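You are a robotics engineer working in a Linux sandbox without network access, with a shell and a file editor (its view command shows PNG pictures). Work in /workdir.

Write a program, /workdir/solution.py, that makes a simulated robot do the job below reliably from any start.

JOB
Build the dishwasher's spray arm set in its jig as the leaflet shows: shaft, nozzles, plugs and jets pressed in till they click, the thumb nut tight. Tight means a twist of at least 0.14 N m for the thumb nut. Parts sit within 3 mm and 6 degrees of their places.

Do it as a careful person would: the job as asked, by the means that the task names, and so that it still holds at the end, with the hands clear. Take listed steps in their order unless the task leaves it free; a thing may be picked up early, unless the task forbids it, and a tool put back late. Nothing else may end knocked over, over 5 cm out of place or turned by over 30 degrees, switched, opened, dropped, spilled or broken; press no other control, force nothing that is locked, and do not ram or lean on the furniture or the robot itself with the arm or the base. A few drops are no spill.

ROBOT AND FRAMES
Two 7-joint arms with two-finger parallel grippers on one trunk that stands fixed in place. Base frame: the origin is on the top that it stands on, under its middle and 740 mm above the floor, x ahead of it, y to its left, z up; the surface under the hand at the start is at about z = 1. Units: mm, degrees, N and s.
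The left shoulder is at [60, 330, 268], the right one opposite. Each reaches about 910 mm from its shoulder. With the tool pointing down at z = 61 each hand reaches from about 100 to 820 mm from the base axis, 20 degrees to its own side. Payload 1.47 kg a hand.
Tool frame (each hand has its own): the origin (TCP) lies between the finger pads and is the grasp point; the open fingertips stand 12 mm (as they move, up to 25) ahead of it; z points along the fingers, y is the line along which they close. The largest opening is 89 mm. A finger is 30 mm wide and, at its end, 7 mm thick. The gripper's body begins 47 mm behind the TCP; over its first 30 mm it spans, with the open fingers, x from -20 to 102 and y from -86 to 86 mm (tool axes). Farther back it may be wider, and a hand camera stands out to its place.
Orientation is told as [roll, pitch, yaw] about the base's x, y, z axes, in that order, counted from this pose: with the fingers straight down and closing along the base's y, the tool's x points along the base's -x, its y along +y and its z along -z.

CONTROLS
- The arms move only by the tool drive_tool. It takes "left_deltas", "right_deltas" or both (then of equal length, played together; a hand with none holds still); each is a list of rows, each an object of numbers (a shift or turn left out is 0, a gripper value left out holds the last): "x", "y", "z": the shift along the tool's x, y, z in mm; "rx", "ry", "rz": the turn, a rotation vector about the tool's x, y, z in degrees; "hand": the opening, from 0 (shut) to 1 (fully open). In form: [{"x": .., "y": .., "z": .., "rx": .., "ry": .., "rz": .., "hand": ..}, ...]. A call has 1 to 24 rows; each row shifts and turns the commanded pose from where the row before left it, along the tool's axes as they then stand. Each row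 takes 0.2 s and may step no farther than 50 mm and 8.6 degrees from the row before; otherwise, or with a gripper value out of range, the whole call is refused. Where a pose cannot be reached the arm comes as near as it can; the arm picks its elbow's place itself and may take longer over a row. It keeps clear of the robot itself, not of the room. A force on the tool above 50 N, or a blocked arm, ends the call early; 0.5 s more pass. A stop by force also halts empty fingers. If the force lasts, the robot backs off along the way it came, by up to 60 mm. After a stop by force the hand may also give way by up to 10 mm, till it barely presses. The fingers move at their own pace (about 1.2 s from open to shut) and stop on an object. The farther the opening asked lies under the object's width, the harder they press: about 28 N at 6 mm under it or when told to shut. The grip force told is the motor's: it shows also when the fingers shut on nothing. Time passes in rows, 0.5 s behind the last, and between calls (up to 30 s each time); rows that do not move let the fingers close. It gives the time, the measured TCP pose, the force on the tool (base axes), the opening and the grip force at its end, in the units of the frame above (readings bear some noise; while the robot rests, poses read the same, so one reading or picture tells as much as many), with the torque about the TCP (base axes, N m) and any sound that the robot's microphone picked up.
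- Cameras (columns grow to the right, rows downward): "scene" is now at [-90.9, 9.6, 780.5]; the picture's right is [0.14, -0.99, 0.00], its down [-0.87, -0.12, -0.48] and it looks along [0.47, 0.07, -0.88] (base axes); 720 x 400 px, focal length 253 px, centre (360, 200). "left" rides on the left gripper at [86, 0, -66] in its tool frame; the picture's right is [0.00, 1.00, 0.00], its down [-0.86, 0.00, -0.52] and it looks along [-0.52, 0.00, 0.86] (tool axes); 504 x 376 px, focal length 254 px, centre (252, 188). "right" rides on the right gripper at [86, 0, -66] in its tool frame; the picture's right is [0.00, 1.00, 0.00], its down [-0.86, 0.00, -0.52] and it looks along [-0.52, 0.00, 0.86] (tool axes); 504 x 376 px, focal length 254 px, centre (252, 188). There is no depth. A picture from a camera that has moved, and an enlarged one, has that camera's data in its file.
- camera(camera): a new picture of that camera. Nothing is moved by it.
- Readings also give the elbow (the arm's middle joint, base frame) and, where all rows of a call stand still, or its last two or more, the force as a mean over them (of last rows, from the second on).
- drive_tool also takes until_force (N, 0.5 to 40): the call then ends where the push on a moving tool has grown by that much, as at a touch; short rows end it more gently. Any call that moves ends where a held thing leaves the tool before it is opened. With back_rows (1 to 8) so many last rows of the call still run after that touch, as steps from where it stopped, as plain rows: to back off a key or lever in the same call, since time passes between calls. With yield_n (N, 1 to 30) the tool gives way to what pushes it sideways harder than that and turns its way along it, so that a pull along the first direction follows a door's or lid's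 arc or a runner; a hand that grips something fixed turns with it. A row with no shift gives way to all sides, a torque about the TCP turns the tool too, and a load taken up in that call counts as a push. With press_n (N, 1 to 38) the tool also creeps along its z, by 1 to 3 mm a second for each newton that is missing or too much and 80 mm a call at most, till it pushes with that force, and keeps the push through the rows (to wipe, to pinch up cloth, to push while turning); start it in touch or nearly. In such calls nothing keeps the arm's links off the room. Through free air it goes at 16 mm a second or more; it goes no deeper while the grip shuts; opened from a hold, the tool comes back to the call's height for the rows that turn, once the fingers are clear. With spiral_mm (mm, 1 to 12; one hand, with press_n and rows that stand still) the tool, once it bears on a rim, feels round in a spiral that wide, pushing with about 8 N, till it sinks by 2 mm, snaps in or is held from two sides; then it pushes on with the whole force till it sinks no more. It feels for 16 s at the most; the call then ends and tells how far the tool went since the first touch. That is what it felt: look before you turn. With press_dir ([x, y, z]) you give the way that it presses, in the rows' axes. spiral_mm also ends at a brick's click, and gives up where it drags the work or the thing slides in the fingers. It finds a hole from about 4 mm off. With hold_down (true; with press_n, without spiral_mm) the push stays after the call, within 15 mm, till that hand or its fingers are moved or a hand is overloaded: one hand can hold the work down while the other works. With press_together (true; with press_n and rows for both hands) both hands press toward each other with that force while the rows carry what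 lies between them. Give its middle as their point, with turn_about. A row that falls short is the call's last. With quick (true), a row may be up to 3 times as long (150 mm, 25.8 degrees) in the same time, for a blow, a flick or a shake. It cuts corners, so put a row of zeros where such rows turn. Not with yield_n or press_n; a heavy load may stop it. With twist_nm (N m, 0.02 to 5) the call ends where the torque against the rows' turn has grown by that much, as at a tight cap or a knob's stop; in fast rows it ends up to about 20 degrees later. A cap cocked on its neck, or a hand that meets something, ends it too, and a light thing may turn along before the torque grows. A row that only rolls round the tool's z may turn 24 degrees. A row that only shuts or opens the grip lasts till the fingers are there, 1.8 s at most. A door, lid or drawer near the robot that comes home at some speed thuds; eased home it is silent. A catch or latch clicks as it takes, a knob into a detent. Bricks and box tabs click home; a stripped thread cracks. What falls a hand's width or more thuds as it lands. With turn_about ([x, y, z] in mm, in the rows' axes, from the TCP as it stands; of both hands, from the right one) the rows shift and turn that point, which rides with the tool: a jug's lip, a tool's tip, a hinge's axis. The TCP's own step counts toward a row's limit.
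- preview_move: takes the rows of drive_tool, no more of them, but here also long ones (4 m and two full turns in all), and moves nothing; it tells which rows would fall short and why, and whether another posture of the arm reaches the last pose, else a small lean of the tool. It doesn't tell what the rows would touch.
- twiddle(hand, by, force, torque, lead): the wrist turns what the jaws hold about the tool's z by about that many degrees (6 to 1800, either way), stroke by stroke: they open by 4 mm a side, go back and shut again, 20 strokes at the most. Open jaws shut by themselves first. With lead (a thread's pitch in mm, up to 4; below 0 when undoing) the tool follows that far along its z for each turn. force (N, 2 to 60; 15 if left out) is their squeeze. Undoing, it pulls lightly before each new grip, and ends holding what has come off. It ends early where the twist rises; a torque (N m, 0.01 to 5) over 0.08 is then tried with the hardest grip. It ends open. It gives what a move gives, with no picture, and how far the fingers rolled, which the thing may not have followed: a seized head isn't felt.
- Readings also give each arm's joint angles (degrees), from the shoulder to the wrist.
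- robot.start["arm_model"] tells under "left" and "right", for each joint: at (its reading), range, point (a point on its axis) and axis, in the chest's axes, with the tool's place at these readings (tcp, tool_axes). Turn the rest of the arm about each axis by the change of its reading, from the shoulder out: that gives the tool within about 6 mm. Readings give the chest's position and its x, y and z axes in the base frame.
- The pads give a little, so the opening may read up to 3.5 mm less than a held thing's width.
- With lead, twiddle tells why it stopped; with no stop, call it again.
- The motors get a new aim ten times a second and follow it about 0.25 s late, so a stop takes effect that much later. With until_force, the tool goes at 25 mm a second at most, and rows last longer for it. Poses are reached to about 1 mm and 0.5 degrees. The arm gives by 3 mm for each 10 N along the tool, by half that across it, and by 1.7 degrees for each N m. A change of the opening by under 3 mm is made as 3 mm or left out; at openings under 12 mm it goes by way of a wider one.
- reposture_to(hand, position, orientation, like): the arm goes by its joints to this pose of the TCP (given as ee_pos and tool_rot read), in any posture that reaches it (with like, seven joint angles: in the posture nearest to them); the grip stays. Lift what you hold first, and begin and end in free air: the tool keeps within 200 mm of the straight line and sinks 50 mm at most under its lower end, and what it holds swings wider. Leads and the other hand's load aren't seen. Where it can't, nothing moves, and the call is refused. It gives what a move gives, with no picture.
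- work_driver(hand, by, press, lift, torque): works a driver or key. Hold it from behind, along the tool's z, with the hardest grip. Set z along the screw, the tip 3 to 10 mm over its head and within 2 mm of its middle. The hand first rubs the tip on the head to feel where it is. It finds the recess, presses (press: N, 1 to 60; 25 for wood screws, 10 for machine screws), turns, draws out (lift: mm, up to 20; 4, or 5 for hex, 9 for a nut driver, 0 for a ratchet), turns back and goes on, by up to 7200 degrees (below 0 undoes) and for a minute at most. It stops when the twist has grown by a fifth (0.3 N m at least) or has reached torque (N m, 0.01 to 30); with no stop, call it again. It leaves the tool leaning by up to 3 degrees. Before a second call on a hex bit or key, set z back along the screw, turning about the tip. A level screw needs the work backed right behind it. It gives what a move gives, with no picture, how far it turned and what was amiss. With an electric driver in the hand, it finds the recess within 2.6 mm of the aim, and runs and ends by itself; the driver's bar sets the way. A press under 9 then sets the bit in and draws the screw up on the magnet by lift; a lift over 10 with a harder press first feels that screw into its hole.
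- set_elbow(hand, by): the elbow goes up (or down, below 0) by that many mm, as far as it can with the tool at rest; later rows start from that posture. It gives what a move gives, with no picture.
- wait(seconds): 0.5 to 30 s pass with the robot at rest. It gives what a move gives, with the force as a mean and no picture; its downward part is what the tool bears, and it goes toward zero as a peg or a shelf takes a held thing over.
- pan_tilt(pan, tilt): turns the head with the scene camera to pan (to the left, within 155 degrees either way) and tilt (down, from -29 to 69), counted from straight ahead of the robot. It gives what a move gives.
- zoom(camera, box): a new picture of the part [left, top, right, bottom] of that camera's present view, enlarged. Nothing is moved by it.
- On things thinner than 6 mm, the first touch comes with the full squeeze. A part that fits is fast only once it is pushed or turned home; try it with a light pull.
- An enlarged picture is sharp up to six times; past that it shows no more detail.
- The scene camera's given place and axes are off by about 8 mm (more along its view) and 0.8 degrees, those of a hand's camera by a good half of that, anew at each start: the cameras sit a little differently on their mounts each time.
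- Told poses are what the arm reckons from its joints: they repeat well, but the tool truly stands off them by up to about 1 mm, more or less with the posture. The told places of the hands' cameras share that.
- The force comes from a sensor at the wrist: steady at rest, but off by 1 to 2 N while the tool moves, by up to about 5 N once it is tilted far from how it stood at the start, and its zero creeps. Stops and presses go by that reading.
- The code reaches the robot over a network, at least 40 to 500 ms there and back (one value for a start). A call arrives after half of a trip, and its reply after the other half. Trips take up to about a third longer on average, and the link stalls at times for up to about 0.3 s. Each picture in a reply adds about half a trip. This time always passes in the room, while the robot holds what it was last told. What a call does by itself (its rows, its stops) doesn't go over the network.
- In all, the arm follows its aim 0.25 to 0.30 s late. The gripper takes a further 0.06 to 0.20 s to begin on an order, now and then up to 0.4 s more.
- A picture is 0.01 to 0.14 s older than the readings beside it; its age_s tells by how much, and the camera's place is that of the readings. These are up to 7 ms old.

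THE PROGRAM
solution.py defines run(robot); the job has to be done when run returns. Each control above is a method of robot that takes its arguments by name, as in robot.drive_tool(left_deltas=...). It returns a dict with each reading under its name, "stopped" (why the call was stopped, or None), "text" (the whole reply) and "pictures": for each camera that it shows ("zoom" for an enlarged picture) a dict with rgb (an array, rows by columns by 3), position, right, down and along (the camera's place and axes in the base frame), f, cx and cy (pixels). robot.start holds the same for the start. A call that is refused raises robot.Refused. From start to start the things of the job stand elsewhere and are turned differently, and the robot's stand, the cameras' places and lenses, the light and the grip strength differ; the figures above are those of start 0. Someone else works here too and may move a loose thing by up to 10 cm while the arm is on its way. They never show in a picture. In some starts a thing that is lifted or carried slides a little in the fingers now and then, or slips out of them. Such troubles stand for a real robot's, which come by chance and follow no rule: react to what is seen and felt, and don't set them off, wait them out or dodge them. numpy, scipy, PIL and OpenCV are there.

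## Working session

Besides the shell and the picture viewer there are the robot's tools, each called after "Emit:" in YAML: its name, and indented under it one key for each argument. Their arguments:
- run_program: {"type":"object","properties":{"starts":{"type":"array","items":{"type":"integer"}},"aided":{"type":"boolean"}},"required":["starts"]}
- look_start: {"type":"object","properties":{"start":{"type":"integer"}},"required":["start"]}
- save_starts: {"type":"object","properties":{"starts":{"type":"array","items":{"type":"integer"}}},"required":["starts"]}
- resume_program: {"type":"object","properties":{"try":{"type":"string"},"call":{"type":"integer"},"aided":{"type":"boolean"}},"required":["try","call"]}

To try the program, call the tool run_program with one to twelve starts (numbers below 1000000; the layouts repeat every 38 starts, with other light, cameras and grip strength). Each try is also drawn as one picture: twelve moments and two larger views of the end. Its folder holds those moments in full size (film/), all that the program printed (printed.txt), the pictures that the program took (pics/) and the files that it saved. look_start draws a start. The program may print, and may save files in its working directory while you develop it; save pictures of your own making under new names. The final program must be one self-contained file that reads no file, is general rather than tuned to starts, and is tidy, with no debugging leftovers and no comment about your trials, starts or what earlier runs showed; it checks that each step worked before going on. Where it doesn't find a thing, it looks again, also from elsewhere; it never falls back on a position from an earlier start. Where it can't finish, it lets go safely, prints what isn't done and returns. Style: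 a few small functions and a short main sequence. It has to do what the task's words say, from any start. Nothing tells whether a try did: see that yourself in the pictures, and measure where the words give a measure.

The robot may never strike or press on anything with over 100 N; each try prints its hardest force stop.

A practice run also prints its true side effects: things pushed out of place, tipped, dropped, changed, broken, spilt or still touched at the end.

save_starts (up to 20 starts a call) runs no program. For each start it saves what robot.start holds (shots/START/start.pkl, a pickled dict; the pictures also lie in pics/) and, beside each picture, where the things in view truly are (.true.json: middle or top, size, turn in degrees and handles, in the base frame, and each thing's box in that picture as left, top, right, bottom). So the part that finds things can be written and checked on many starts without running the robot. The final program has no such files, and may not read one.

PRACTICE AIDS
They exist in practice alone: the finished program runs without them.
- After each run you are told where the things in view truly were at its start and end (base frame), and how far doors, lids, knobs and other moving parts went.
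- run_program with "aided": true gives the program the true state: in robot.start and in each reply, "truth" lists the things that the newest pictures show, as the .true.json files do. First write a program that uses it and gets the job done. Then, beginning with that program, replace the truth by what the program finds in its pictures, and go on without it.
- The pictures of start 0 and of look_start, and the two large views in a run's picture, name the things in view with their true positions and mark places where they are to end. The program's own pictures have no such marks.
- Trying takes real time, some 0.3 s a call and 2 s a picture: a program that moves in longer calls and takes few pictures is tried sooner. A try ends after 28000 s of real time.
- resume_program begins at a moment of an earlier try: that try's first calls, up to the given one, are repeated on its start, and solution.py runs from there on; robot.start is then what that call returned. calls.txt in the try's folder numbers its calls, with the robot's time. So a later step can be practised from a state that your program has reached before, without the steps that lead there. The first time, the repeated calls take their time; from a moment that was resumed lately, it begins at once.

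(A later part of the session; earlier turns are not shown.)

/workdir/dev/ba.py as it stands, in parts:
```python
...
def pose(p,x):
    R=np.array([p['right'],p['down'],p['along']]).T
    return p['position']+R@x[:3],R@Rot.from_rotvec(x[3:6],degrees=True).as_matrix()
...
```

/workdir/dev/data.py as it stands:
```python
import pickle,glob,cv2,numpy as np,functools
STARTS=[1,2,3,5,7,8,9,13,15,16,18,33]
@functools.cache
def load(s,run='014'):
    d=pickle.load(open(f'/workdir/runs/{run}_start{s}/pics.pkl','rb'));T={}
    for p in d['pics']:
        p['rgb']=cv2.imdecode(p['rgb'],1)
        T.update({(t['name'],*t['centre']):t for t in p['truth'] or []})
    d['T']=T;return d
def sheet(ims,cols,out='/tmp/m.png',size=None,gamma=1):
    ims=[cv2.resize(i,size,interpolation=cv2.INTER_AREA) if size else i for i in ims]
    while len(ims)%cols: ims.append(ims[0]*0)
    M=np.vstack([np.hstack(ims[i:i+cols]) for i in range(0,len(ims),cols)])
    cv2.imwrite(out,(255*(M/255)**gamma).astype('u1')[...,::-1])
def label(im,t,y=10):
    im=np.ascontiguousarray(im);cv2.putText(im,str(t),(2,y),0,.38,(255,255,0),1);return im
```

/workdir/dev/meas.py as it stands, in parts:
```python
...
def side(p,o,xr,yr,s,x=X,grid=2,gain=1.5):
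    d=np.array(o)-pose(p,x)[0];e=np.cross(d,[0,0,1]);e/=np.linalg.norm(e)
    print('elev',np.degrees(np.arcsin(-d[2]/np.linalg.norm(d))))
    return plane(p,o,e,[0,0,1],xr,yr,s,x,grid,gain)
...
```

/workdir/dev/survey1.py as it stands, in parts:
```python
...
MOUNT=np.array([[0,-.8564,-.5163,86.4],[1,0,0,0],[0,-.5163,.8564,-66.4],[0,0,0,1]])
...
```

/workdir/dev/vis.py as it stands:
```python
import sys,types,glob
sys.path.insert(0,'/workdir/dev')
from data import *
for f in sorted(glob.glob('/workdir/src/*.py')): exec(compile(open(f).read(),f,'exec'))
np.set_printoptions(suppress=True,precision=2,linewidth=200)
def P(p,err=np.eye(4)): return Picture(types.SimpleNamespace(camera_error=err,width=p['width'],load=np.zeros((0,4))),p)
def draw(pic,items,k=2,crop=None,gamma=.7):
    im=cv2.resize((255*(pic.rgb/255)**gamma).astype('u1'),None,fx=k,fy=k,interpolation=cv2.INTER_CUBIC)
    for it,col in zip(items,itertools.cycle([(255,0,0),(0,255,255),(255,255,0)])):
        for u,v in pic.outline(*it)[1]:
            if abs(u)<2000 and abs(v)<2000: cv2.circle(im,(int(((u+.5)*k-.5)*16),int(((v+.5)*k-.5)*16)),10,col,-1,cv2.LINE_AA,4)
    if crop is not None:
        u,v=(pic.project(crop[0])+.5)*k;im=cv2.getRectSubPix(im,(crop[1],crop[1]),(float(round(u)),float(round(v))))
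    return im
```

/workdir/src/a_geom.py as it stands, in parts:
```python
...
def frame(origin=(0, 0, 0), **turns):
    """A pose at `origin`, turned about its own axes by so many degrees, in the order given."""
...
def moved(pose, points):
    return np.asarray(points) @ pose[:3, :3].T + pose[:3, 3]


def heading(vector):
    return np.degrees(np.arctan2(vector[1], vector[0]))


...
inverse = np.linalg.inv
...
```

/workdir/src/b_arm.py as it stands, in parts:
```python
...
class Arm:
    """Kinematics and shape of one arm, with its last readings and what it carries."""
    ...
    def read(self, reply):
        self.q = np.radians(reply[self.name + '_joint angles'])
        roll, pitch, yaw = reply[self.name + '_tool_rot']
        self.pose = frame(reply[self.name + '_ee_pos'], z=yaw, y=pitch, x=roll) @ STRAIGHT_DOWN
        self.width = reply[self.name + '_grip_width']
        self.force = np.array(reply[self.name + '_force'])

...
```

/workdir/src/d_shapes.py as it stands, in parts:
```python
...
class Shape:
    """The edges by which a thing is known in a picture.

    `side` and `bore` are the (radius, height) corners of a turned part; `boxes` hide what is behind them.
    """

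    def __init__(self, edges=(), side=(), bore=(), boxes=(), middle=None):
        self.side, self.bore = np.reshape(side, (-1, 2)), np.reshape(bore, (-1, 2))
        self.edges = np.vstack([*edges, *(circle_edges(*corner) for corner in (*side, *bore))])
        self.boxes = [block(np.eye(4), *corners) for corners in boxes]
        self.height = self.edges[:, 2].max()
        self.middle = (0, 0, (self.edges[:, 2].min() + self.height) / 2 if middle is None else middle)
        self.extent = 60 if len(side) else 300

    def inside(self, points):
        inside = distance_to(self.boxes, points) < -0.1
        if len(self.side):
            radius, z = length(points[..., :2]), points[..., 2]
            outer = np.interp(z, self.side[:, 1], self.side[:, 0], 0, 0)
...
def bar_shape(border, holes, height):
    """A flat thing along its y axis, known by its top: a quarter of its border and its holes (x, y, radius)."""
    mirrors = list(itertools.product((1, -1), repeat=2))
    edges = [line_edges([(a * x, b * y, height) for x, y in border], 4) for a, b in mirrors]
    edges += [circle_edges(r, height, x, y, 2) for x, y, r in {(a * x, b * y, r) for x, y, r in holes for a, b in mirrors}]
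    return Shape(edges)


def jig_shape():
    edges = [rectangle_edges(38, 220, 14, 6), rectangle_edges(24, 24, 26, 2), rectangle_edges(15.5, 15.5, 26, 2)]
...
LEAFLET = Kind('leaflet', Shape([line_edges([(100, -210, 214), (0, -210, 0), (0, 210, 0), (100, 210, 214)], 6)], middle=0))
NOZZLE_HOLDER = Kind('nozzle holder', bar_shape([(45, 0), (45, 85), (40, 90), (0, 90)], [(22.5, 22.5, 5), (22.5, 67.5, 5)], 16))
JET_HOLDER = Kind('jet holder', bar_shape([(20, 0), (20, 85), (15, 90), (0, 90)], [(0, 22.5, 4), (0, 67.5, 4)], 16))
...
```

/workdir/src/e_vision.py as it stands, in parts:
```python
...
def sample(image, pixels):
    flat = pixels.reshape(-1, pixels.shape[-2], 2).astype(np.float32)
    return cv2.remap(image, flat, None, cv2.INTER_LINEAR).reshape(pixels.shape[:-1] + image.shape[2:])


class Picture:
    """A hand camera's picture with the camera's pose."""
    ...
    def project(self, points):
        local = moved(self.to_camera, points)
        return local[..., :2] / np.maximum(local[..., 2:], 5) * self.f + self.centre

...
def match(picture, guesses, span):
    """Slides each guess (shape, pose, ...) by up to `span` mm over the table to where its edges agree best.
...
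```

View /tmp/m.png

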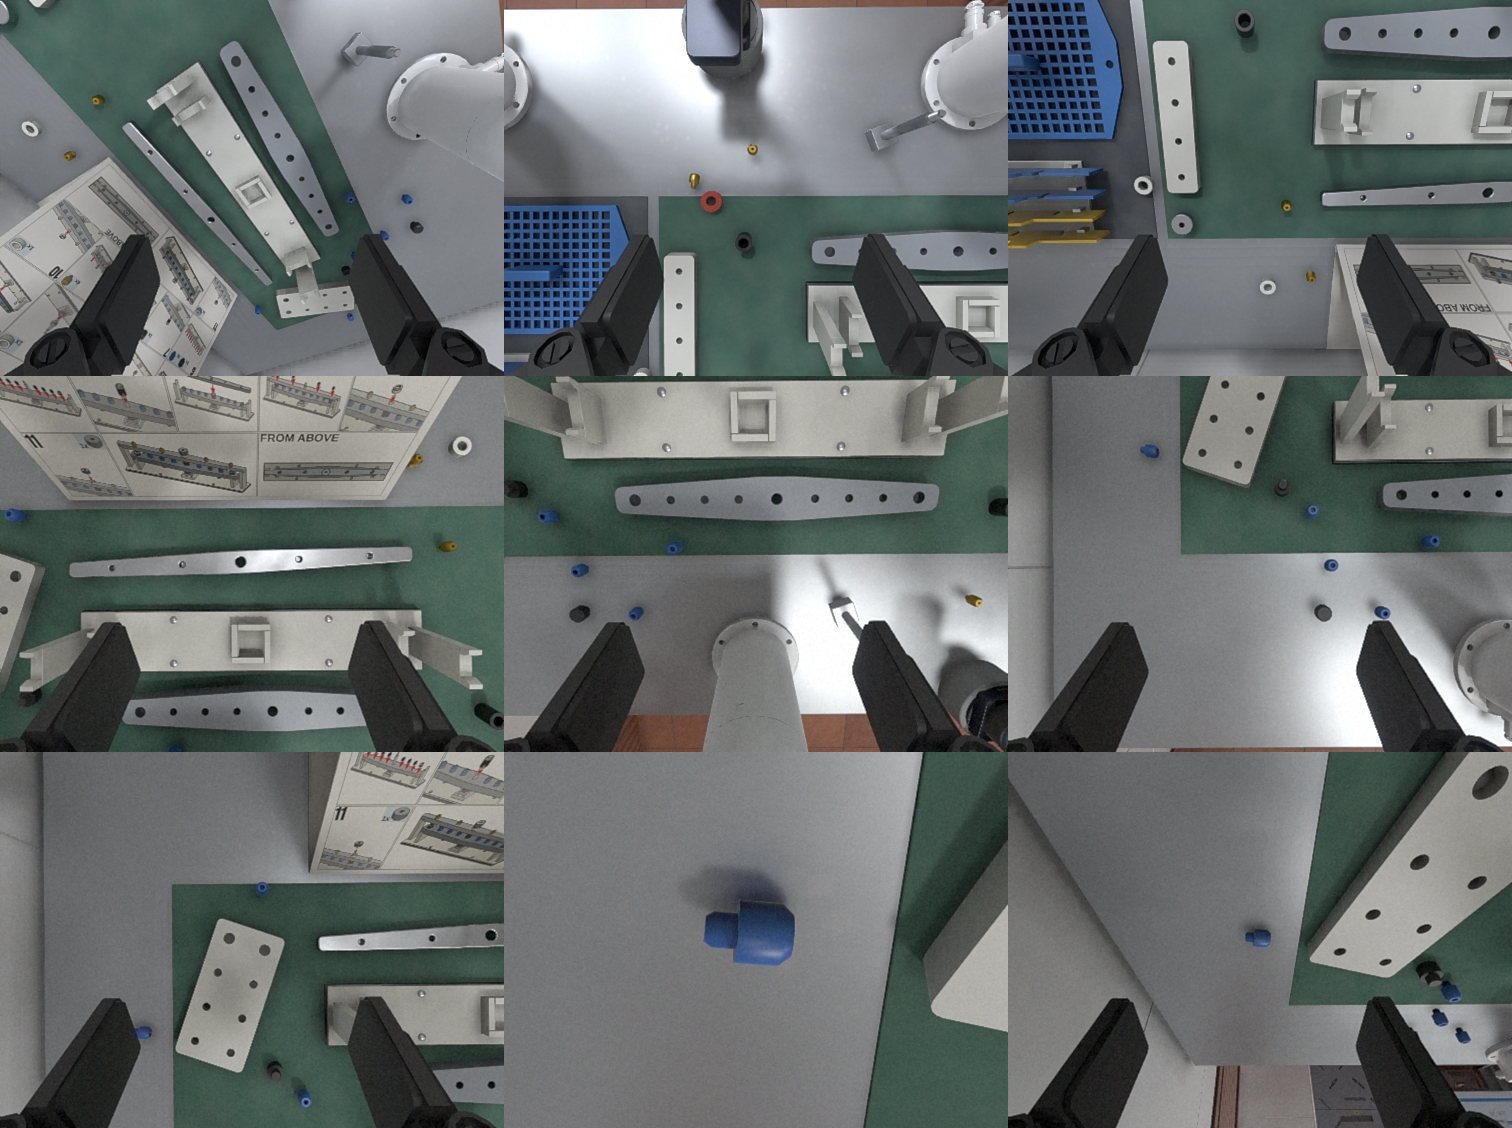

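View /workdir/start0/pics/000_scene.png

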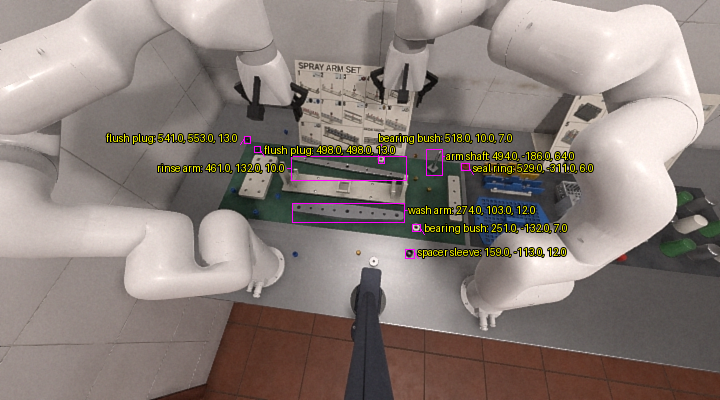

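```bash
cd /workdir && sed -n '/def save/,$p' runs/011_start0/solution.py | cut -c1-220 | grep -v ST0=; cut -c1-260 runs/011_start0/printed.txt | head -70; sed -n '/def run/,$p' runs/012_start0/solution.py | cut -c1-220;  cut -c1-330 runs/012_start0/printed.txt | head -30
```

```text
    def save(s): pickle.dump(s.pics,open('pics.pkl','wb'))
class Kin:
    def __init__(s,st,h):
        m=st['arm_model'][h]; A=np.array(st['chest axes']).T; c=np.array(st['chest position'])
        s.at=np.radians(m['at']); s.lo,s.hi=np.radians(m['range']).T
        s.pt=np.array(m['point'])@A.T+c; ax=np.array(m['axis'])@A.T; s.ax=ax/np.linalg.norm(ax,axis=1)[:,None]
        s.tcp=A@m['tcp']+c; s.R=A@np.array(m['tool_axes']).T
        s.K=np.array([np.cross(np.eye(3),a) for a in s.ax])
    def fk(s,q):
        q=np.atleast_2d(q);n=len(q);R=np.tile(np.eye(3),(n,1,1));t=np.zeros((n,3));P=[];W=[]
        for j in range(7):
            p=R@s.pt[j]+t;P.append(p);W.append(R@s.ax[j])
            a=(q[:,j]-s.at[j])[:,None,None];K=s.K[j]
            R=R@(np.eye(3)+np.sin(a)*K+(1-np.cos(a))*(K@K));t=p-R@s.pt[j]
        return R@s.tcp+t,R@s.R,np.stack(P,1),np.stack(W,1)
    def ik(s,p,Rt,q,it=40):
        q=np.array(np.atleast_2d(q))
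        for i in range(it):
            x,R,P,W=s.fk(q)
            e=np.hstack([(p-x)/300,Rot.from_matrix(Rt@R.transpose(0,2,1)).as_rotvec()])
            J=np.concatenate([np.cross(W,x[:,None]-P)/300,W],2)
            dq=(J@np.linalg.solve(J.transpose(0,2,1)@J+1e-3*np.eye(6),e[...,None]))[...,0]
            dq*=np.minimum(1,.4/(np.abs(dq).max(1,keepdims=True)+1e-9))
            q=np.clip(q+dq,s.lo+.03,s.hi-.03)
        return q,np.linalg.norm(e,axis=1)<1e-3
class M(B):
    def __init__(s,robot):
        B.__init__(s,robot)
        st0=pickle.loads(ST0)
        s.K={h:Kin(st0,h) for h in('left','right')}
    def mv(s,h,p,rpy,seed=[0,0,0,120,0,60,0]):
        q,ok=s.K[h].ik(np.array(p),rotof(rpy),np.radians(seed))
        s.rep(h,p,rpy,like=np.degrees(q[0]).tolist())
    def d(s,h,rows,tag='d',**k):
        s.call('drive_tool',**{h+'_deltas':rows},**k); s.show(h,tag)
    def truth(s,h,name,P,z=2):
        p=s.pic(h,P,z)
        print('   TRUTH',[(t['centre'],t['yaw'],t['tilt'],t['foot_top_z']) for t in p['truth'] if t['name']==name])
    def pick(s,h,xy,tipz,yaw,w,up=230):
        s.mv(h,[*xy,up],[0,0,yaw]);s.grip(h,w+14)
        s.go(h,[*xy,tipz+25],[0,0,yaw],step=30);s.grip(h,0);s.go(h,[*xy,up],[0,0,yaw])
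def run(robot):
    b=M(robot); t0=time.time(); h='right'; J=[369.8,130]
    b.wait()
    b.grip(h,0);b.go(h,[*J,139+25+1],[0,0,270])
    b.d(h,[{'z':0}]*4,'press',press_n=26)
    b.d(h,[{'z':-30}]*2,'up')
    b.mv(h,[350,-250,250],[0,0,180])
    h='left';name='wash nozzle'
    H=np.array([370,176.])
    b.pick(h,[303,355],12,180,16,200)
    b.mv(h,[*H,200],[0,0,180]);b.wait();b.d(h,[{'z':30}]*3);b.wait();b.truth(h,name,[*H,80],3)
    cmd=np.array([0,0.])
    def probe(o,**k):
        nonlocal cmd
        d=np.array(o)-cmd;cmd=np.array(o)
        z=b.st[h+'_ee_pos'][2]
        b.call('drive_tool',left_deltas=[{'z':z-110},{'x':-d[0],'y':d[1]}])
        b.call('drive_tool',left_deltas=[{'z':1.}]*8,until_force=2.5,**k)
        s=b.st;print('probe',o,np.array(s[h+'_ee_pos'])-[*H,107],s[h+'_force'],s[h+'_tool_rot'],bool(s['stopped']),s['time_s'])
    for o in ([0,0],[-.5,0],[-1,0],[-1.5,0],[-2,0],[.5,0],[1,0],[1.5,0],[0,.5],[0,1],[0,1.5],[0,-.5],[0,-1],[0,-1.5]): probe(o)
    probe([2,0]);b.truth(h,name,[*H,80],3)
    b.d(h,[{'z':0}]*3,'spiral',press_n=26,spiral_mm=3);b.truth(h,name,[*H,80],3)
    b.d(h,[{'z':0}]*4,'press',press_n=26);b.truth(h,name,[*H,80],3)
    b.grip(h,30);b.d(h,[{'z':-30}]*3,'up');b.truth(h,name,[*H,80],3)
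    H=np.array([370,256.]);cmd=np.array([0,0.])
    b.pick(h,[305,521],12,180,16,200)
    b.mv(h,[*H,200],[0,0,180]);b.wait();b.d(h,[{'z':30}]*3);b.wait()
    probe([1.2,0])
    b.d(h,[{'z':.7}]*10,'yield',yield_n=1,until_force=8);b.truth(h,name,[*H,80],3)
    b.d(h,[{'z':0}]*3,'spiral',press_n=26,spiral_mm=2);b.truth(h,name,[*H,80],3)
    b.save();print(time.time()-t0)
grip 121.1 r [369.1, 129.6, 229.9] [0.0, 0.0, -90.1] F [-0.1, -0.1, 0.4] w 0.0 15.9 
press 124.1 r [371.0, 132.8, 161.7] [0.5, 0.4, -90.1] F [-3.8, -5.6, 24.1] w 0.0 22.4 ['heard: snap']
up 125.4 r [369.3, 129.4, 205.5] [0.0, 0.4, -90.1] F [0.0, -0.3, 0.2] w 0.0 15.5 
grip 131.4 l [302.9, 354.7, 199.7] [-0.1, 0.1, 179.8] F [-0.2, 0.1, 0.1] w 30.0 0.0 
grip 135.2 l [302.8, 354.6, 37.5] [-0.1, 0.0, -179.8] F [-0.2, 0.2, 0.1] w 15.7 27.8 
d 142.9 l [369.8, 176.2, 110.1] [-0.1, 0.0, -180.0] F [-0.2, -0.1, 0.3] w 15.7 28.0 
   TRUTH [([370.0, 177.0, 86.0], -81.0, 0, [75.0, 97.0]), ([107.0, 242.0, 11.0], -116.0, 0, [0.0, 22.0]), ([231.0, 411.0, 13.0], -54.0, 0, [2.0, 24.0]), ([305.0, 521.0, 13.0], -53.0, 0, [2.0, 24.0])]
probe [0, 0] [-0.2 -0.1  0.5] [0.3, 0.0, 0.1] [-0.1, 0.0, -180.0] True 147.9
probe [-0.5, 0] [ 0.5 -0.2  0.3] [-2.9, -0.2, 1.6] [-0.1, -0.1, -180.0] True 150.8
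probe [-1, 0] [0.8 0.  0.2] [0.0, 0.2, 0.5] [-0.1, 0.0, -180.0] True 153.9
probe [-1.5, 0] [ 1.3 -0.3  0.2] [-1.0, -0.4, 0.4] [-0.1, -0.1, -180.0] True 157.1
probe [-2, 0] [ 1.9 -0.2  0. ] [-0.5, -0.1, 0.4] [-0.1, 0.0, -180.0] True 160.3
probe [0.5, 0] [-0.3  0.1 -0.8] [0.0, -0.2, 0.4] [-0.1, 0.0, -180.0] True 163.6
probe [1, 0] [-0.2  0.  -0.6] [-0.2, 0.3, 0.6] [-0.1, 0.0, -180.0] True 166.9
probe [1.5, 0] [-1.4  0.  -0.6] [0.1, -0.1, 0.7] [-0.1, 0.0, -180.0] True 170.2
probe [0, 0.5] [ 0.   0.  -0.5] [0.0, 0.1, 0.9] [-0.1, 0.0, -180.0] True 173.6
probe [0, 1] [ 0.7 -1.5 -1.2] [-0.2, 0.0, 0.5] [-0.1, 0.0, -180.0] True 177.2
probe [0, 1.5] [ 0.3 -1.4 -1. ] [-0.1, 0.1, 0.9] [-0.1, 0.0, -180.0] True 180.7
probe [0, -0.5] [ 0.3 -0.3 -0.5] [-0.1, -0.4, 0.8] [-0.1, 0.0, -180.0] True 184.2
probe [0, -1] [ 0.8 -0.3  0. ] [0.4, -0.9, 0.3] [-0.1, 0.0, -180.0] True 187.4
probe [0, -1.5] [ 0.   1.9 -0.1] [0.1, -0.7, 0.7] [-0.1, 0.0, -180.0] True 190.8
probe [2, 0] [-1.5  0.2 -0.5] [0.2, -0.1, 0.6] [-0.1, 0.0, -180.0] True 194.0
   TRUTH [([368.0, 176.0, 82.0], -80.0, 7, [70.0, 95.0]), ([107.0, 242.0, 11.0], -116.0, 0, [0.0, 22.0]), ([231.0, 411.0, 13.0], -54.0, 0, [2.0, 24.0]), ([305.0, 521.0, 13.0], -53.0, 0, [2.0, 24.0])]
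spiral 204.5 l [370.9, 176.9, 104.7] [1.9, 1.3, -179.3] F [-0.5, 0.5, 2.9] w 15.7 28.2 ['the left tool went since the first touch: [1.6, 1.1, -1.5]', 'stopped in row 3 (left hand): it sank and bears again, or is held from two sides; the commanded pose is now t
   TRUTH [([371.0, 176.0, 81.0], -79.0, 12, [69.0, 94.0]), ([107.0, 242.0, 11.0], -116.0, 0, [0.0, 22.0]), ([231.0, 411.0, 13.0], -54.0, 0, [2.0, 24.0]), ([305.0, 521.0, 13.0], -53.0, 0, [2.0, 24.0])]
press 206.8 l [373.2, 176.0, 102.4] [2.1, 1.7, -179.3] F [-6.4, 4.0, 24.6] w 15.7 27.7 
   TRUTH [([373.0, 175.0, 80.0], -78.0, 16, [67.0, 93.0]), ([107.0, 242.0, 11.0], -116.0, 0, [0.0, 22.0]), ([231.0, 411.0, 13.0], -54.0, 0, [2.0, 24.0]), ([305.0, 521.0, 13.0], -53.0, 0, [2.0, 24.0])]
grip 209.7 l [373.2, 177.3, 103.6] [2.4, 1.7, -179.2] F [-0.2, 3.1, 1.7] w 29.1 0.0 
up 211.1 l [368.6, 179.8, 182.1] [1.9, 1.5, -179.1] F [-0.4, -0.4, 0.2] w 29.7 0.0 
   TRUTH [([385.0, 176.0, 80.0], -82.0, 90, [70.0, 90.0]), ([107.0, 242.0, 11.0], -116.0, 0, [0.0, 22.0]), ([231.0, 411.0, 13.0], -54.0, 0, [2.0, 24.0]), ([305.0, 521.0, 13.0], -53.0, 0, [2.0, 24.0])]
grip 216.3 l [305.0, 521.4, 199.9] [0.0, -0.1, -179.8] F [-0.2, 0.1, -0.1] w 29.7 0.1 
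grip 220.1 l [304.5, 520.7, 37.6] [0.1, 0.1, 179.7] F [0.2, -0.3, -0.2] w 15.7 27.9 
d 228.1 l [370.3, 255.6, 110.6] [-0.1, 0.0, 179.7] F [-0.1, 0.0, 0.0] w 15.7 28.0 
probe [1.2, 0] [-0.5 -0.1  0.4] [-0.4, -1.0, 0.6] [0.0, 0.0, 179.7] True 232.5
yield 235.4 l [369.0, 255.8, 105.3] [0.1, 0.2, 179.7] F [-0.7, -0.1, 2.4] w 15.7 28.3 ["stopped in row 10 (left hand): the force on the tool changed by as much as was asked; the commanded pose now lies on the row's line, as far along as the tool got"]
   TRUTH [([384.0, 176.0, 80.0], -82.0, 90, [69.0, 90.0]), ([107.0, 242.0, 11.0], -116.0, 0, [0.0, 22.0]), ([231.0, 411.0, 13.0], -54.0, 0, [2.0, 24.0]), ([370.0, 256.0, 81.0], -54.0, 0, [70.0, 92.0])]
spiral 239.8 l [369.7, 255.7, 97.5] [0.0, 0.6, 179.7] F [-1.4, 0.3, 2.7] w 15.7 27.9 ['the left tool went since the first touch: [0.5, 0.0, -7.6]', 'heard: snap', 'stopped in row 3 (left hand): it sank and bears again, or is held from two sides; the commanded 
   TRUTH [([385.0, 176.0, 80.0], -82.0, 90, [69.0, 90.0]), ([107.0, 242.0, 11.0], -116.0, 0, [0.0, 22.0]), ([231.0, 411.0, 13.0], -54.0, 0, [2.0, 24.0]), ([371.0, 256.0, 75.0], -54.0, 1, [64.0, 86.0])]
181.06322193145752
def run(robot):
    b=M(robot); t0=time.time(); h='left';name='wash nozzle';H=[370,176]
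    b.wait();cmd=np.array([370,176,110.]);b.pic(h,[370,176,74],6)
    F=np.zeros(3)
    for i in range(26):
        d=np.array([F[0]*.15,F[1]*.15,-.7]);cmd+=d
        b.call('drive_tool',left_deltas=[{'x':d[0],'y':-d[1],'z':-d[2]}])
        s=b.st;F=np.array(s['left_force'])
        print(cmd,s['left_ee_pos'],s['left_tool_rot'],F,s['left_wrist_torque'],s.get('heard',''))
        if i==8: b.pic(h,[370,176,74],6)
        if F[2]>30: break
    print(s['left_joint angles'])
    b.truth(h,name,[*H,80],3)
    b.save();print(time.time()-t0)
[370.  176.  109.3] [369.9, 175.6, 109.0] [-0.2, -0.1, 179.9] [-0.1  0.  -0.3] [0.0, -0.01, -0.01] 
[369.99 176.   108.6 ] [370.0, 175.6, 109.2] [-0.2, 0.0, 179.9] [-0.3  0.2 -0.2] [-0.04, -0.04, 0.0] 
[369.94 176.03 107.9 ] [369.7, 175.7, 107.9] [-0.2, -0.1, 179.9] [ 0.4 -0.3 -0.2] [0.04, 0.07, 0.0] 
[370.   175.99 107.2 ] [370.0, 175.4, 107.1] [-0.1, 0.0, 179.9] [ 0.4 -0.5  0.4] [0.01, 0.02, 0.0] 
[370.06 175.91 106.5 ] [370.0, 175.5, 107.1] [-0.1, 0.0, 179.9] [ 0.7 -0.7  0.4] [0.03, 0.04, 0.0] 
[370.17 175.81 105.8 ] [370.0, 175.5, 106.5] [-0.2, 0.0, 179.9] [0.2 0.  1.4] [0.0, 0.04, 0.0] 
[370.19 175.81 105.1 ] [370.0, 175.5, 106.1] [-0.2, 0.0, 179.9] [-0.3  0.1  2.5] [0.04, 0.06, 0.0] 
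[370.15 175.82 104.4 ] [370.3, 175.4, 105.3] [-0.2, 0.0, 179.9] [-1.   0.1  3.9] [0.07, 0.05, 0.0] 
[370.   175.84 103.7 ] [370.3, 175.4, 105.3] [-0.2, 0.0, 179.9] [-0.9  0.4  3.9] [0.03, 0.05, 0.01] 
[369.87 175.9  103.  ] [370.3, 175.4, 105.2] [-0.2, -0.1, 179.9] [-1.6  0.4  5.2] [0.08, 0.08, 0.01] 
[369.62 175.96 102.3 ] [370.3, 175.3, 104.8] [-0.2, -0.1, 179.9] [-2.4  1.1  7.3] [0.05, 0.11, 0.01] 
[369.26 176.12 101.6 ] [370.0, 175.6, 104.8] [-0.1, 0.0, 179.9] [-2.8 -0.9  7.7] [0.0, 0.1, 0.0] 
[368.84 175.99 100.9 ] [369.9, 175.7, 104.6] [0.0, 0.1, 179.9] [-1.8 -0.1  9.1] [-0.03, 0.08, 0.03] 
[368.57 175.97 100.2 ] [369.9, 175.7, 104.6] [0.0, 0.1, 179.9] [-1.7 -0.2  9.1] [-0.02, 0.09, 0.02] 
[368.32 175.94  99.5 ] [370.0, 175.7, 104.6] [0.0, 0.1, 179.9] [-2.9  0.4 11.5] [-0.04, 0.11, 0.01] 
[367.88 176.    98.8 ] [369.9, 175.7, 104.5] [0.1, 0.2, -180.0] [-1.9  1.1 13.2] [-0.04, 0.11, 0.04] 
[367.6  176.17  98.1 ] [369.9, 175.7, 104.5] [0.1, 0.2, -180.0] [-1.9  1.2 13.3] [-0.06, 0.1, 0.05] 
[367.31 176.35  97.4 ] [369.9, 175.6, 104.3] [0.3, 0.2, -180.0] [-2.9  1.7 15.4] [-0.2, 0.13, 0.03] 
[366.88 176.6   96.7 ] [370.0, 175.7, 104.2] [0.4, 0.3, -179.9] [-0.3 -0.2 14. ] [-0.22, 0.14, 0.08] 
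[366.83 176.57  96.  ] [370.1, 175.7, 104.1] [0.5, 0.3, -179.9] [-1.3  0.2 16.4] [-0.22, 0.16, 0.07] 
[366.64 176.6   95.3 ] [370.1, 175.6, 104.1] [0.6, 0.3, -179.9] [-2.5  1.  19. ] [-0.28, 0.18, 0.07] 
[366.26 176.75  94.6 ] [370.1, 175.6, 104.0] [0.6, 0.3, -179.9] [-2.5  1.  18.7] [-0.31, 0.17, 0.07] 
[365.89 176.9   93.9 ] [370.0, 175.5, 103.9] [0.7, 0.4, -179.9] [-1.3  1.9 20.3] [-0.34, 0.18, 0.08] 
[365.69 177.19  93.2 ] [370.1, 175.6, 103.8] [0.8, 0.4, -179.9] [-2.   0.5 22.1] [-0.38, 0.22, 0.1] 
[365.39 177.26  92.5 ] [370.1, 175.5, 103.8] [0.9, 0.4, -179.9] [-2.1  0.2 22. ] [-0.37, 0.2, 0.1] 
[365.08 177.29  91.8 ] [370.1, 175.5, 103.7] [0.9, 0.4, -179.9] [-3.3  1.1 24.6] [-0.44, 0.24, 0.09] 
[11.6, -12.4, 15.0, 152.7, 6.2, 38.7, 21.6]
   TRUTH [([370.0, 175.0, 80.0], -81.0, 1, [68.0, 91.0]), ([107.0, 242.0, 11.0], -116.0, 0, [0.0, 22.0]), ([231.0, 411.0, 13.0], -54.0, 0, [2.0, 24.0]), ([305.0, 521.0, 13.0], -53.0, 0, [2.0, 24.0])]
61.25057888031006
```

```bash
cd /workdir && cat > /tmp/v2.py <<'E'
import sys;sys.path.insert(0,'/workdir/dev')
from vis import *
for s in (1,2,3,5):
    d=load(s);st=pickle.load(open(f'shots/{s}/start.pkl','rb'))
    print(list(st['pictures']))
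    for h in('left','right'):
        D=[]
        for p in d['pics']:
            if p['cam']!=h: continue
            told=frame(p['position']);told[:3,:3]=np.transpose([p['right'],p['down'],p['along']]);t=told@inverse(MOUNT)
            D.append([*(t[:3,3]-p['tool'][:3,3]),*Rotation.from_matrix(t[:3,:3]@p['tool'][:3,:3].T).as_rotvec(degrees=True)])
        a=Arm(h,st);t=Picture(a,st['pictures'][h]).tool
        print(s,h,len(D),np.mean(D,0),np.std(D,0),t[:3,3]-a.pose[:3,3])
print({k:v for k,v in d['pics'][9].items() if k not in('rgb','truth')},d['pics'][9]['rgb'].shape)
E
python3 /tmp/v2.py
```

```text
['scene', 'right', 'left']
1 left 35 [ 0.37  0.59  0.82 -0.03  0.04 -0.01] [0.27 0.29 0.24 0.05 0.06 0.05] [0.59 0.34 0.51]
1 right 29 [-0.22 -0.35  0.11 -0.    0.   -0.01] [0.25 0.3  0.23 0.04 0.06 0.04] [-0.5  -0.26 -0.08]
['scene', 'right', 'left']
2 left 44 [-0.22 -0.81  0.73 -0.13 -0.    0.06] [0.3  0.24 0.24 0.08 0.12 0.08] [-0.49 -0.89  0.76]
2 right 18 [ 0.22  0.28  0.09 -0.09 -0.03  0.01] [0.27 0.37 0.3  0.06 0.08 0.07] [ 0.14  0.34 -0.05]
['scene', 'right', 'left']
3 left 29 [-0.21  0.84  1.   -0.06 -0.02  0.08] [0.34 0.35 0.32 0.13 0.08 0.05] [-0.2   0.96  1.33]
3 right 20 [ 0.37 -0.54  0.01 -0.1  -0.1   0.05] [0.31 0.45 0.18 0.09 0.12 0.05] [ 0.18 -0.5  -0.16]
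['scene', 'right', 'left']
5 left 36 [-0.81 -0.4   1.02 -0.13  0.07 -0.03] [0.27 0.37 0.44 0.08 0.07 0.05] [-1.01 -0.67  0.89]
5 right 25 [ 0.54  0.31  0.08 -0.15  0.07 -0.02] [0.29 0.45 0.36 0.08 0.12 0.06] [ 0.35  0.03 -0.25]
{'position': array([389.1, 486.1, 151.8]), 'right': array([ 0.5 , -0.87,  0.  ]), 'down': array([-0.74, -0.43,  0.52]), 'along': array([-0.45, -0.26, -0.85]), 'f': 762.6, 'cx': 252.0, 'cy': 188.0, 'age_s': 0.14, 'cam': 'left', 'tag': ('hov', ('flush plug', 316.0, 443.0, 13.0), 'zoom'), 'tool': array([[  0.87,   0.5 ,  -0.  , 314.8 ],
       [  0.5 ,  -0.87,  -0.  , 443.  ],
       [ -0.  ,  -0.  ,  -1.  ,  84.5 ],
       [  0.  ,   0.  ,   0.  ,   1.  ]]), 'width': 88.8, 'q': [array([-0.39, -0.39, -0.03,  2.89, -0.02,  0.65,  0.12]), array([ 0.  , -0.52,  0.  ,  1.83,  0.  ,  2.35,  0.  ])]} (376, 504, 3)
```

```bash
cd /workdir && python3 - <<'E'
import re
s=open('src/d_shapes.py').read()
s=s.replace('''    `side` and `bore` are the (radius, height) corners of a turned part; `boxes` hide what is behind them.
    """

    def __init__(self, edges=(), side=(), bore=(), boxes=(), middle=None):''','''    `side` and `bore` are the (radius, height) corners of a turned part; `boxes` hide what is behind them;
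    `bulk` lists the boxes that the arms keep out of.
    """

    def __init__(self, edges=(), side=(), bore=(), boxes=(), middle=None, bulk=()):''')
s=s.replace('''        self.extent = 60 if len(side) else 300
''','''        self.extent = 60 if len(side) else 300
        self.bulk = [*boxes, *bulk]
        if len(side):
            radius = self.side[:, 0].max()
            self.bulk.append(((-radius, -radius, 0), (radius, radius, self.height)))
''')
s=s.replace('''for a, b in mirrors}]
    return Shape(edges)
''','''for a, b in mirrors}]
    across, along = np.transpose(border)
    ends = np.linspace(0, along[-1], 4)
    return Shape(edges, bulk=[((-x, -y, 0), (x, y, height)) for x, y in zip(np.interp(ends, along, across), ends[1:])])
''')
open('src/d_shapes.py','w').write(s)
E
cat > /tmp/t8.py <<'E'
import sys,time;sys.path.insert(0,'dev')
from vis import *
C=pickle.load(open('dev/cal.pkl','rb'));acc={};OUT=pickle.load(open('dev/plates.pkl','rb'))
def seek(kind,pics,at,span,yaws):
    best=[]
    for pic in pics:
        if sample(pic.clear,pic.project(moved(at,[(0,0,10),(0,60,10),(0,-60,10)]))).max()>.5:
            best+=match(pic,[(kind.shape,at@frame(z=y)) for y in yaws],span)[:1]
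    best.sort(key=lambda r:-r[0])
    return max((fit(kind.shape,g[2],pics,(5,5,0,0,0,3),4)+(g[0],) for g in best[:3]),key=lambda r:r[1])
ims=[]
for s in STARTS:
    d=load(s);t0=time.time();pics=[P(p,C[s,p['cam']]) for p in d['pics'][:7]]
    R=OUT[s];J=R['jig'];o=f'{s} jigyaw {heading(J[:,0]):.1f} leaf {(R["leaflet"]-J)[:2,3]} {heading(R["leaflet"][:,0]):.1f}'
    for k,xy,span,Y in((NOZZLE_HOLDER,(10,320),70,np.arange(50,131,3)),(JET_HOLDER,(10,-390),60,np.arange(50,131,3))):
        T,sc,ag=seek(k,pics,J@frame((*xy,2)),span,Y);R[k.name]=T
        t=[t for t in d['T'].values() if t['name']==k.name]
        o+=f' | {k.name[:4]} {sc:.2f} {ag:.2f} {(T-J)[:2,3].round()} {heading(T[:,0]):.0f} {(T[:2,3]-t[0]["centre"][:2]).round().astype(int) if t else ""}'
    for n in('wash arm','rinse arm'): o+=f' {n[0]} {(R[n]-J)[:2,3].round()} {heading(R[n][:,0]):.0f}'
    print(o,round(time.time()-t0))
    ims.append(label(draw(pics[3],[(LEAFLET.shape,R['leaflet'])],1),s))
pickle.dump(OUT,open('dev/plates.pkl','wb'));sheet(ims,4,size=(400,300))
E
python3 /tmp/t8.py
```

```text
1 jigyaw -0.0 leaf [180.25  -0.42] -1.3 | nozz 0.49 0.64 [ 10. 321.] 90  | jet  0.83 0.73 [  10. -392.] 90 [-1  1] w [-154.   30.] 19 r [ 86. -21.] -2 1
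2 jigyaw 0.1 leaf [186.83  33.07] -0.1 | nozz 0.57 0.75 [ 28. 346.] 71 [-2 -2] | jet  0.80 0.76 [  11. -389.] 90 [0 1] w [-86. -26.] 0 r [102.  12.] 2 1
3 jigyaw -0.0 leaf [181.64  -1.24] 0.0 | nozz 0.46 0.52 [ 20. 289.] 88  | jet  0.75 0.57 [  10. -392.] 90  w [-236.   79.] 9 r [104.  -0.] 1 2
5 jigyaw 0.0 leaf [176.12  -2.96] 0.0 | nozz 0.30 0.73 [ 11. 316.] 90 [ 1 -3] | jet  0.60 0.72 [  10. -391.] 90 [0 3] w [-156.   -6.] -12 r [101.  -4.] -1 2
7 jigyaw -0.4 leaf [189.1    0.28] -2.1 | nozz 0.32 0.74 [ 12. 319.] 90  | jet  0.37 0.77 [  17. -392.] 90  w [-91. -34.] -3 r [108. -10.] -3 2
8 jigyaw -0.3 leaf [181.87   0.02] -0.0 | nozz 0.33 0.64 [ -6. 317.] 90  | jet  0.36 0.60 [   7. -395.] 90 [-2 -3] w [-103.   19.] 3 r [109.  24.] -9 2
9 jigyaw 0.1 leaf [142.06  24.57] 0.3 | nozz 0.44 0.77 [  8. 320.] 90  | jet  0.75 0.54 [  10. -391.] 90  w [-96. -46.] -1 r [126.  33.] 2 1
13 jigyaw 0.0 leaf [181.65   0.98] 0.0 | nozz 0.49 0.72 [ 10. 320.] 90  | jet  0.84 0.27 [   7. -382.] 90  w [-92.  20.] 2 r [ 81. -34.] 2 2
15 jigyaw -0.3 leaf [183.4  -1.7] -0.5 | nozz 0.54 0.71 [ 24. 348.] 97 [1 0] | jet  0.67 0.73 [  11. -392.] 90 [1 0] w [-148.   61.] -19 r [ 95. -41.] -1 2
16 jigyaw 0.3 leaf [175.56  -9.93] 0.7 | nozz 0.38 0.72 [  9. 320.] 90  | jet  0.36 0.55 [  12. -391.] 89  w [-200.  100.] -11 r [133.   3.] -0 2
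18 jigyaw 0.3 leaf [180.49   3.94] 0.0 | nozz 0.44 0.75 [ 13. 320.] 90 [0 1] | jet  0.58 0.75 [  11. -391.] 90 [-2  2] w [-102.  -20.] 5 r [99. 35.] -0 2
33 jigyaw 0.0 leaf [181.51   0.43] -0.0 | nozz 0.47 0.75 [ 10. 324.] 90 [-1  1] | jet  0.77 0.61 [   9. -390.] 90 [-3 -1] w [-198.  117.] 7 r [ 79. -26.] -0 2
```

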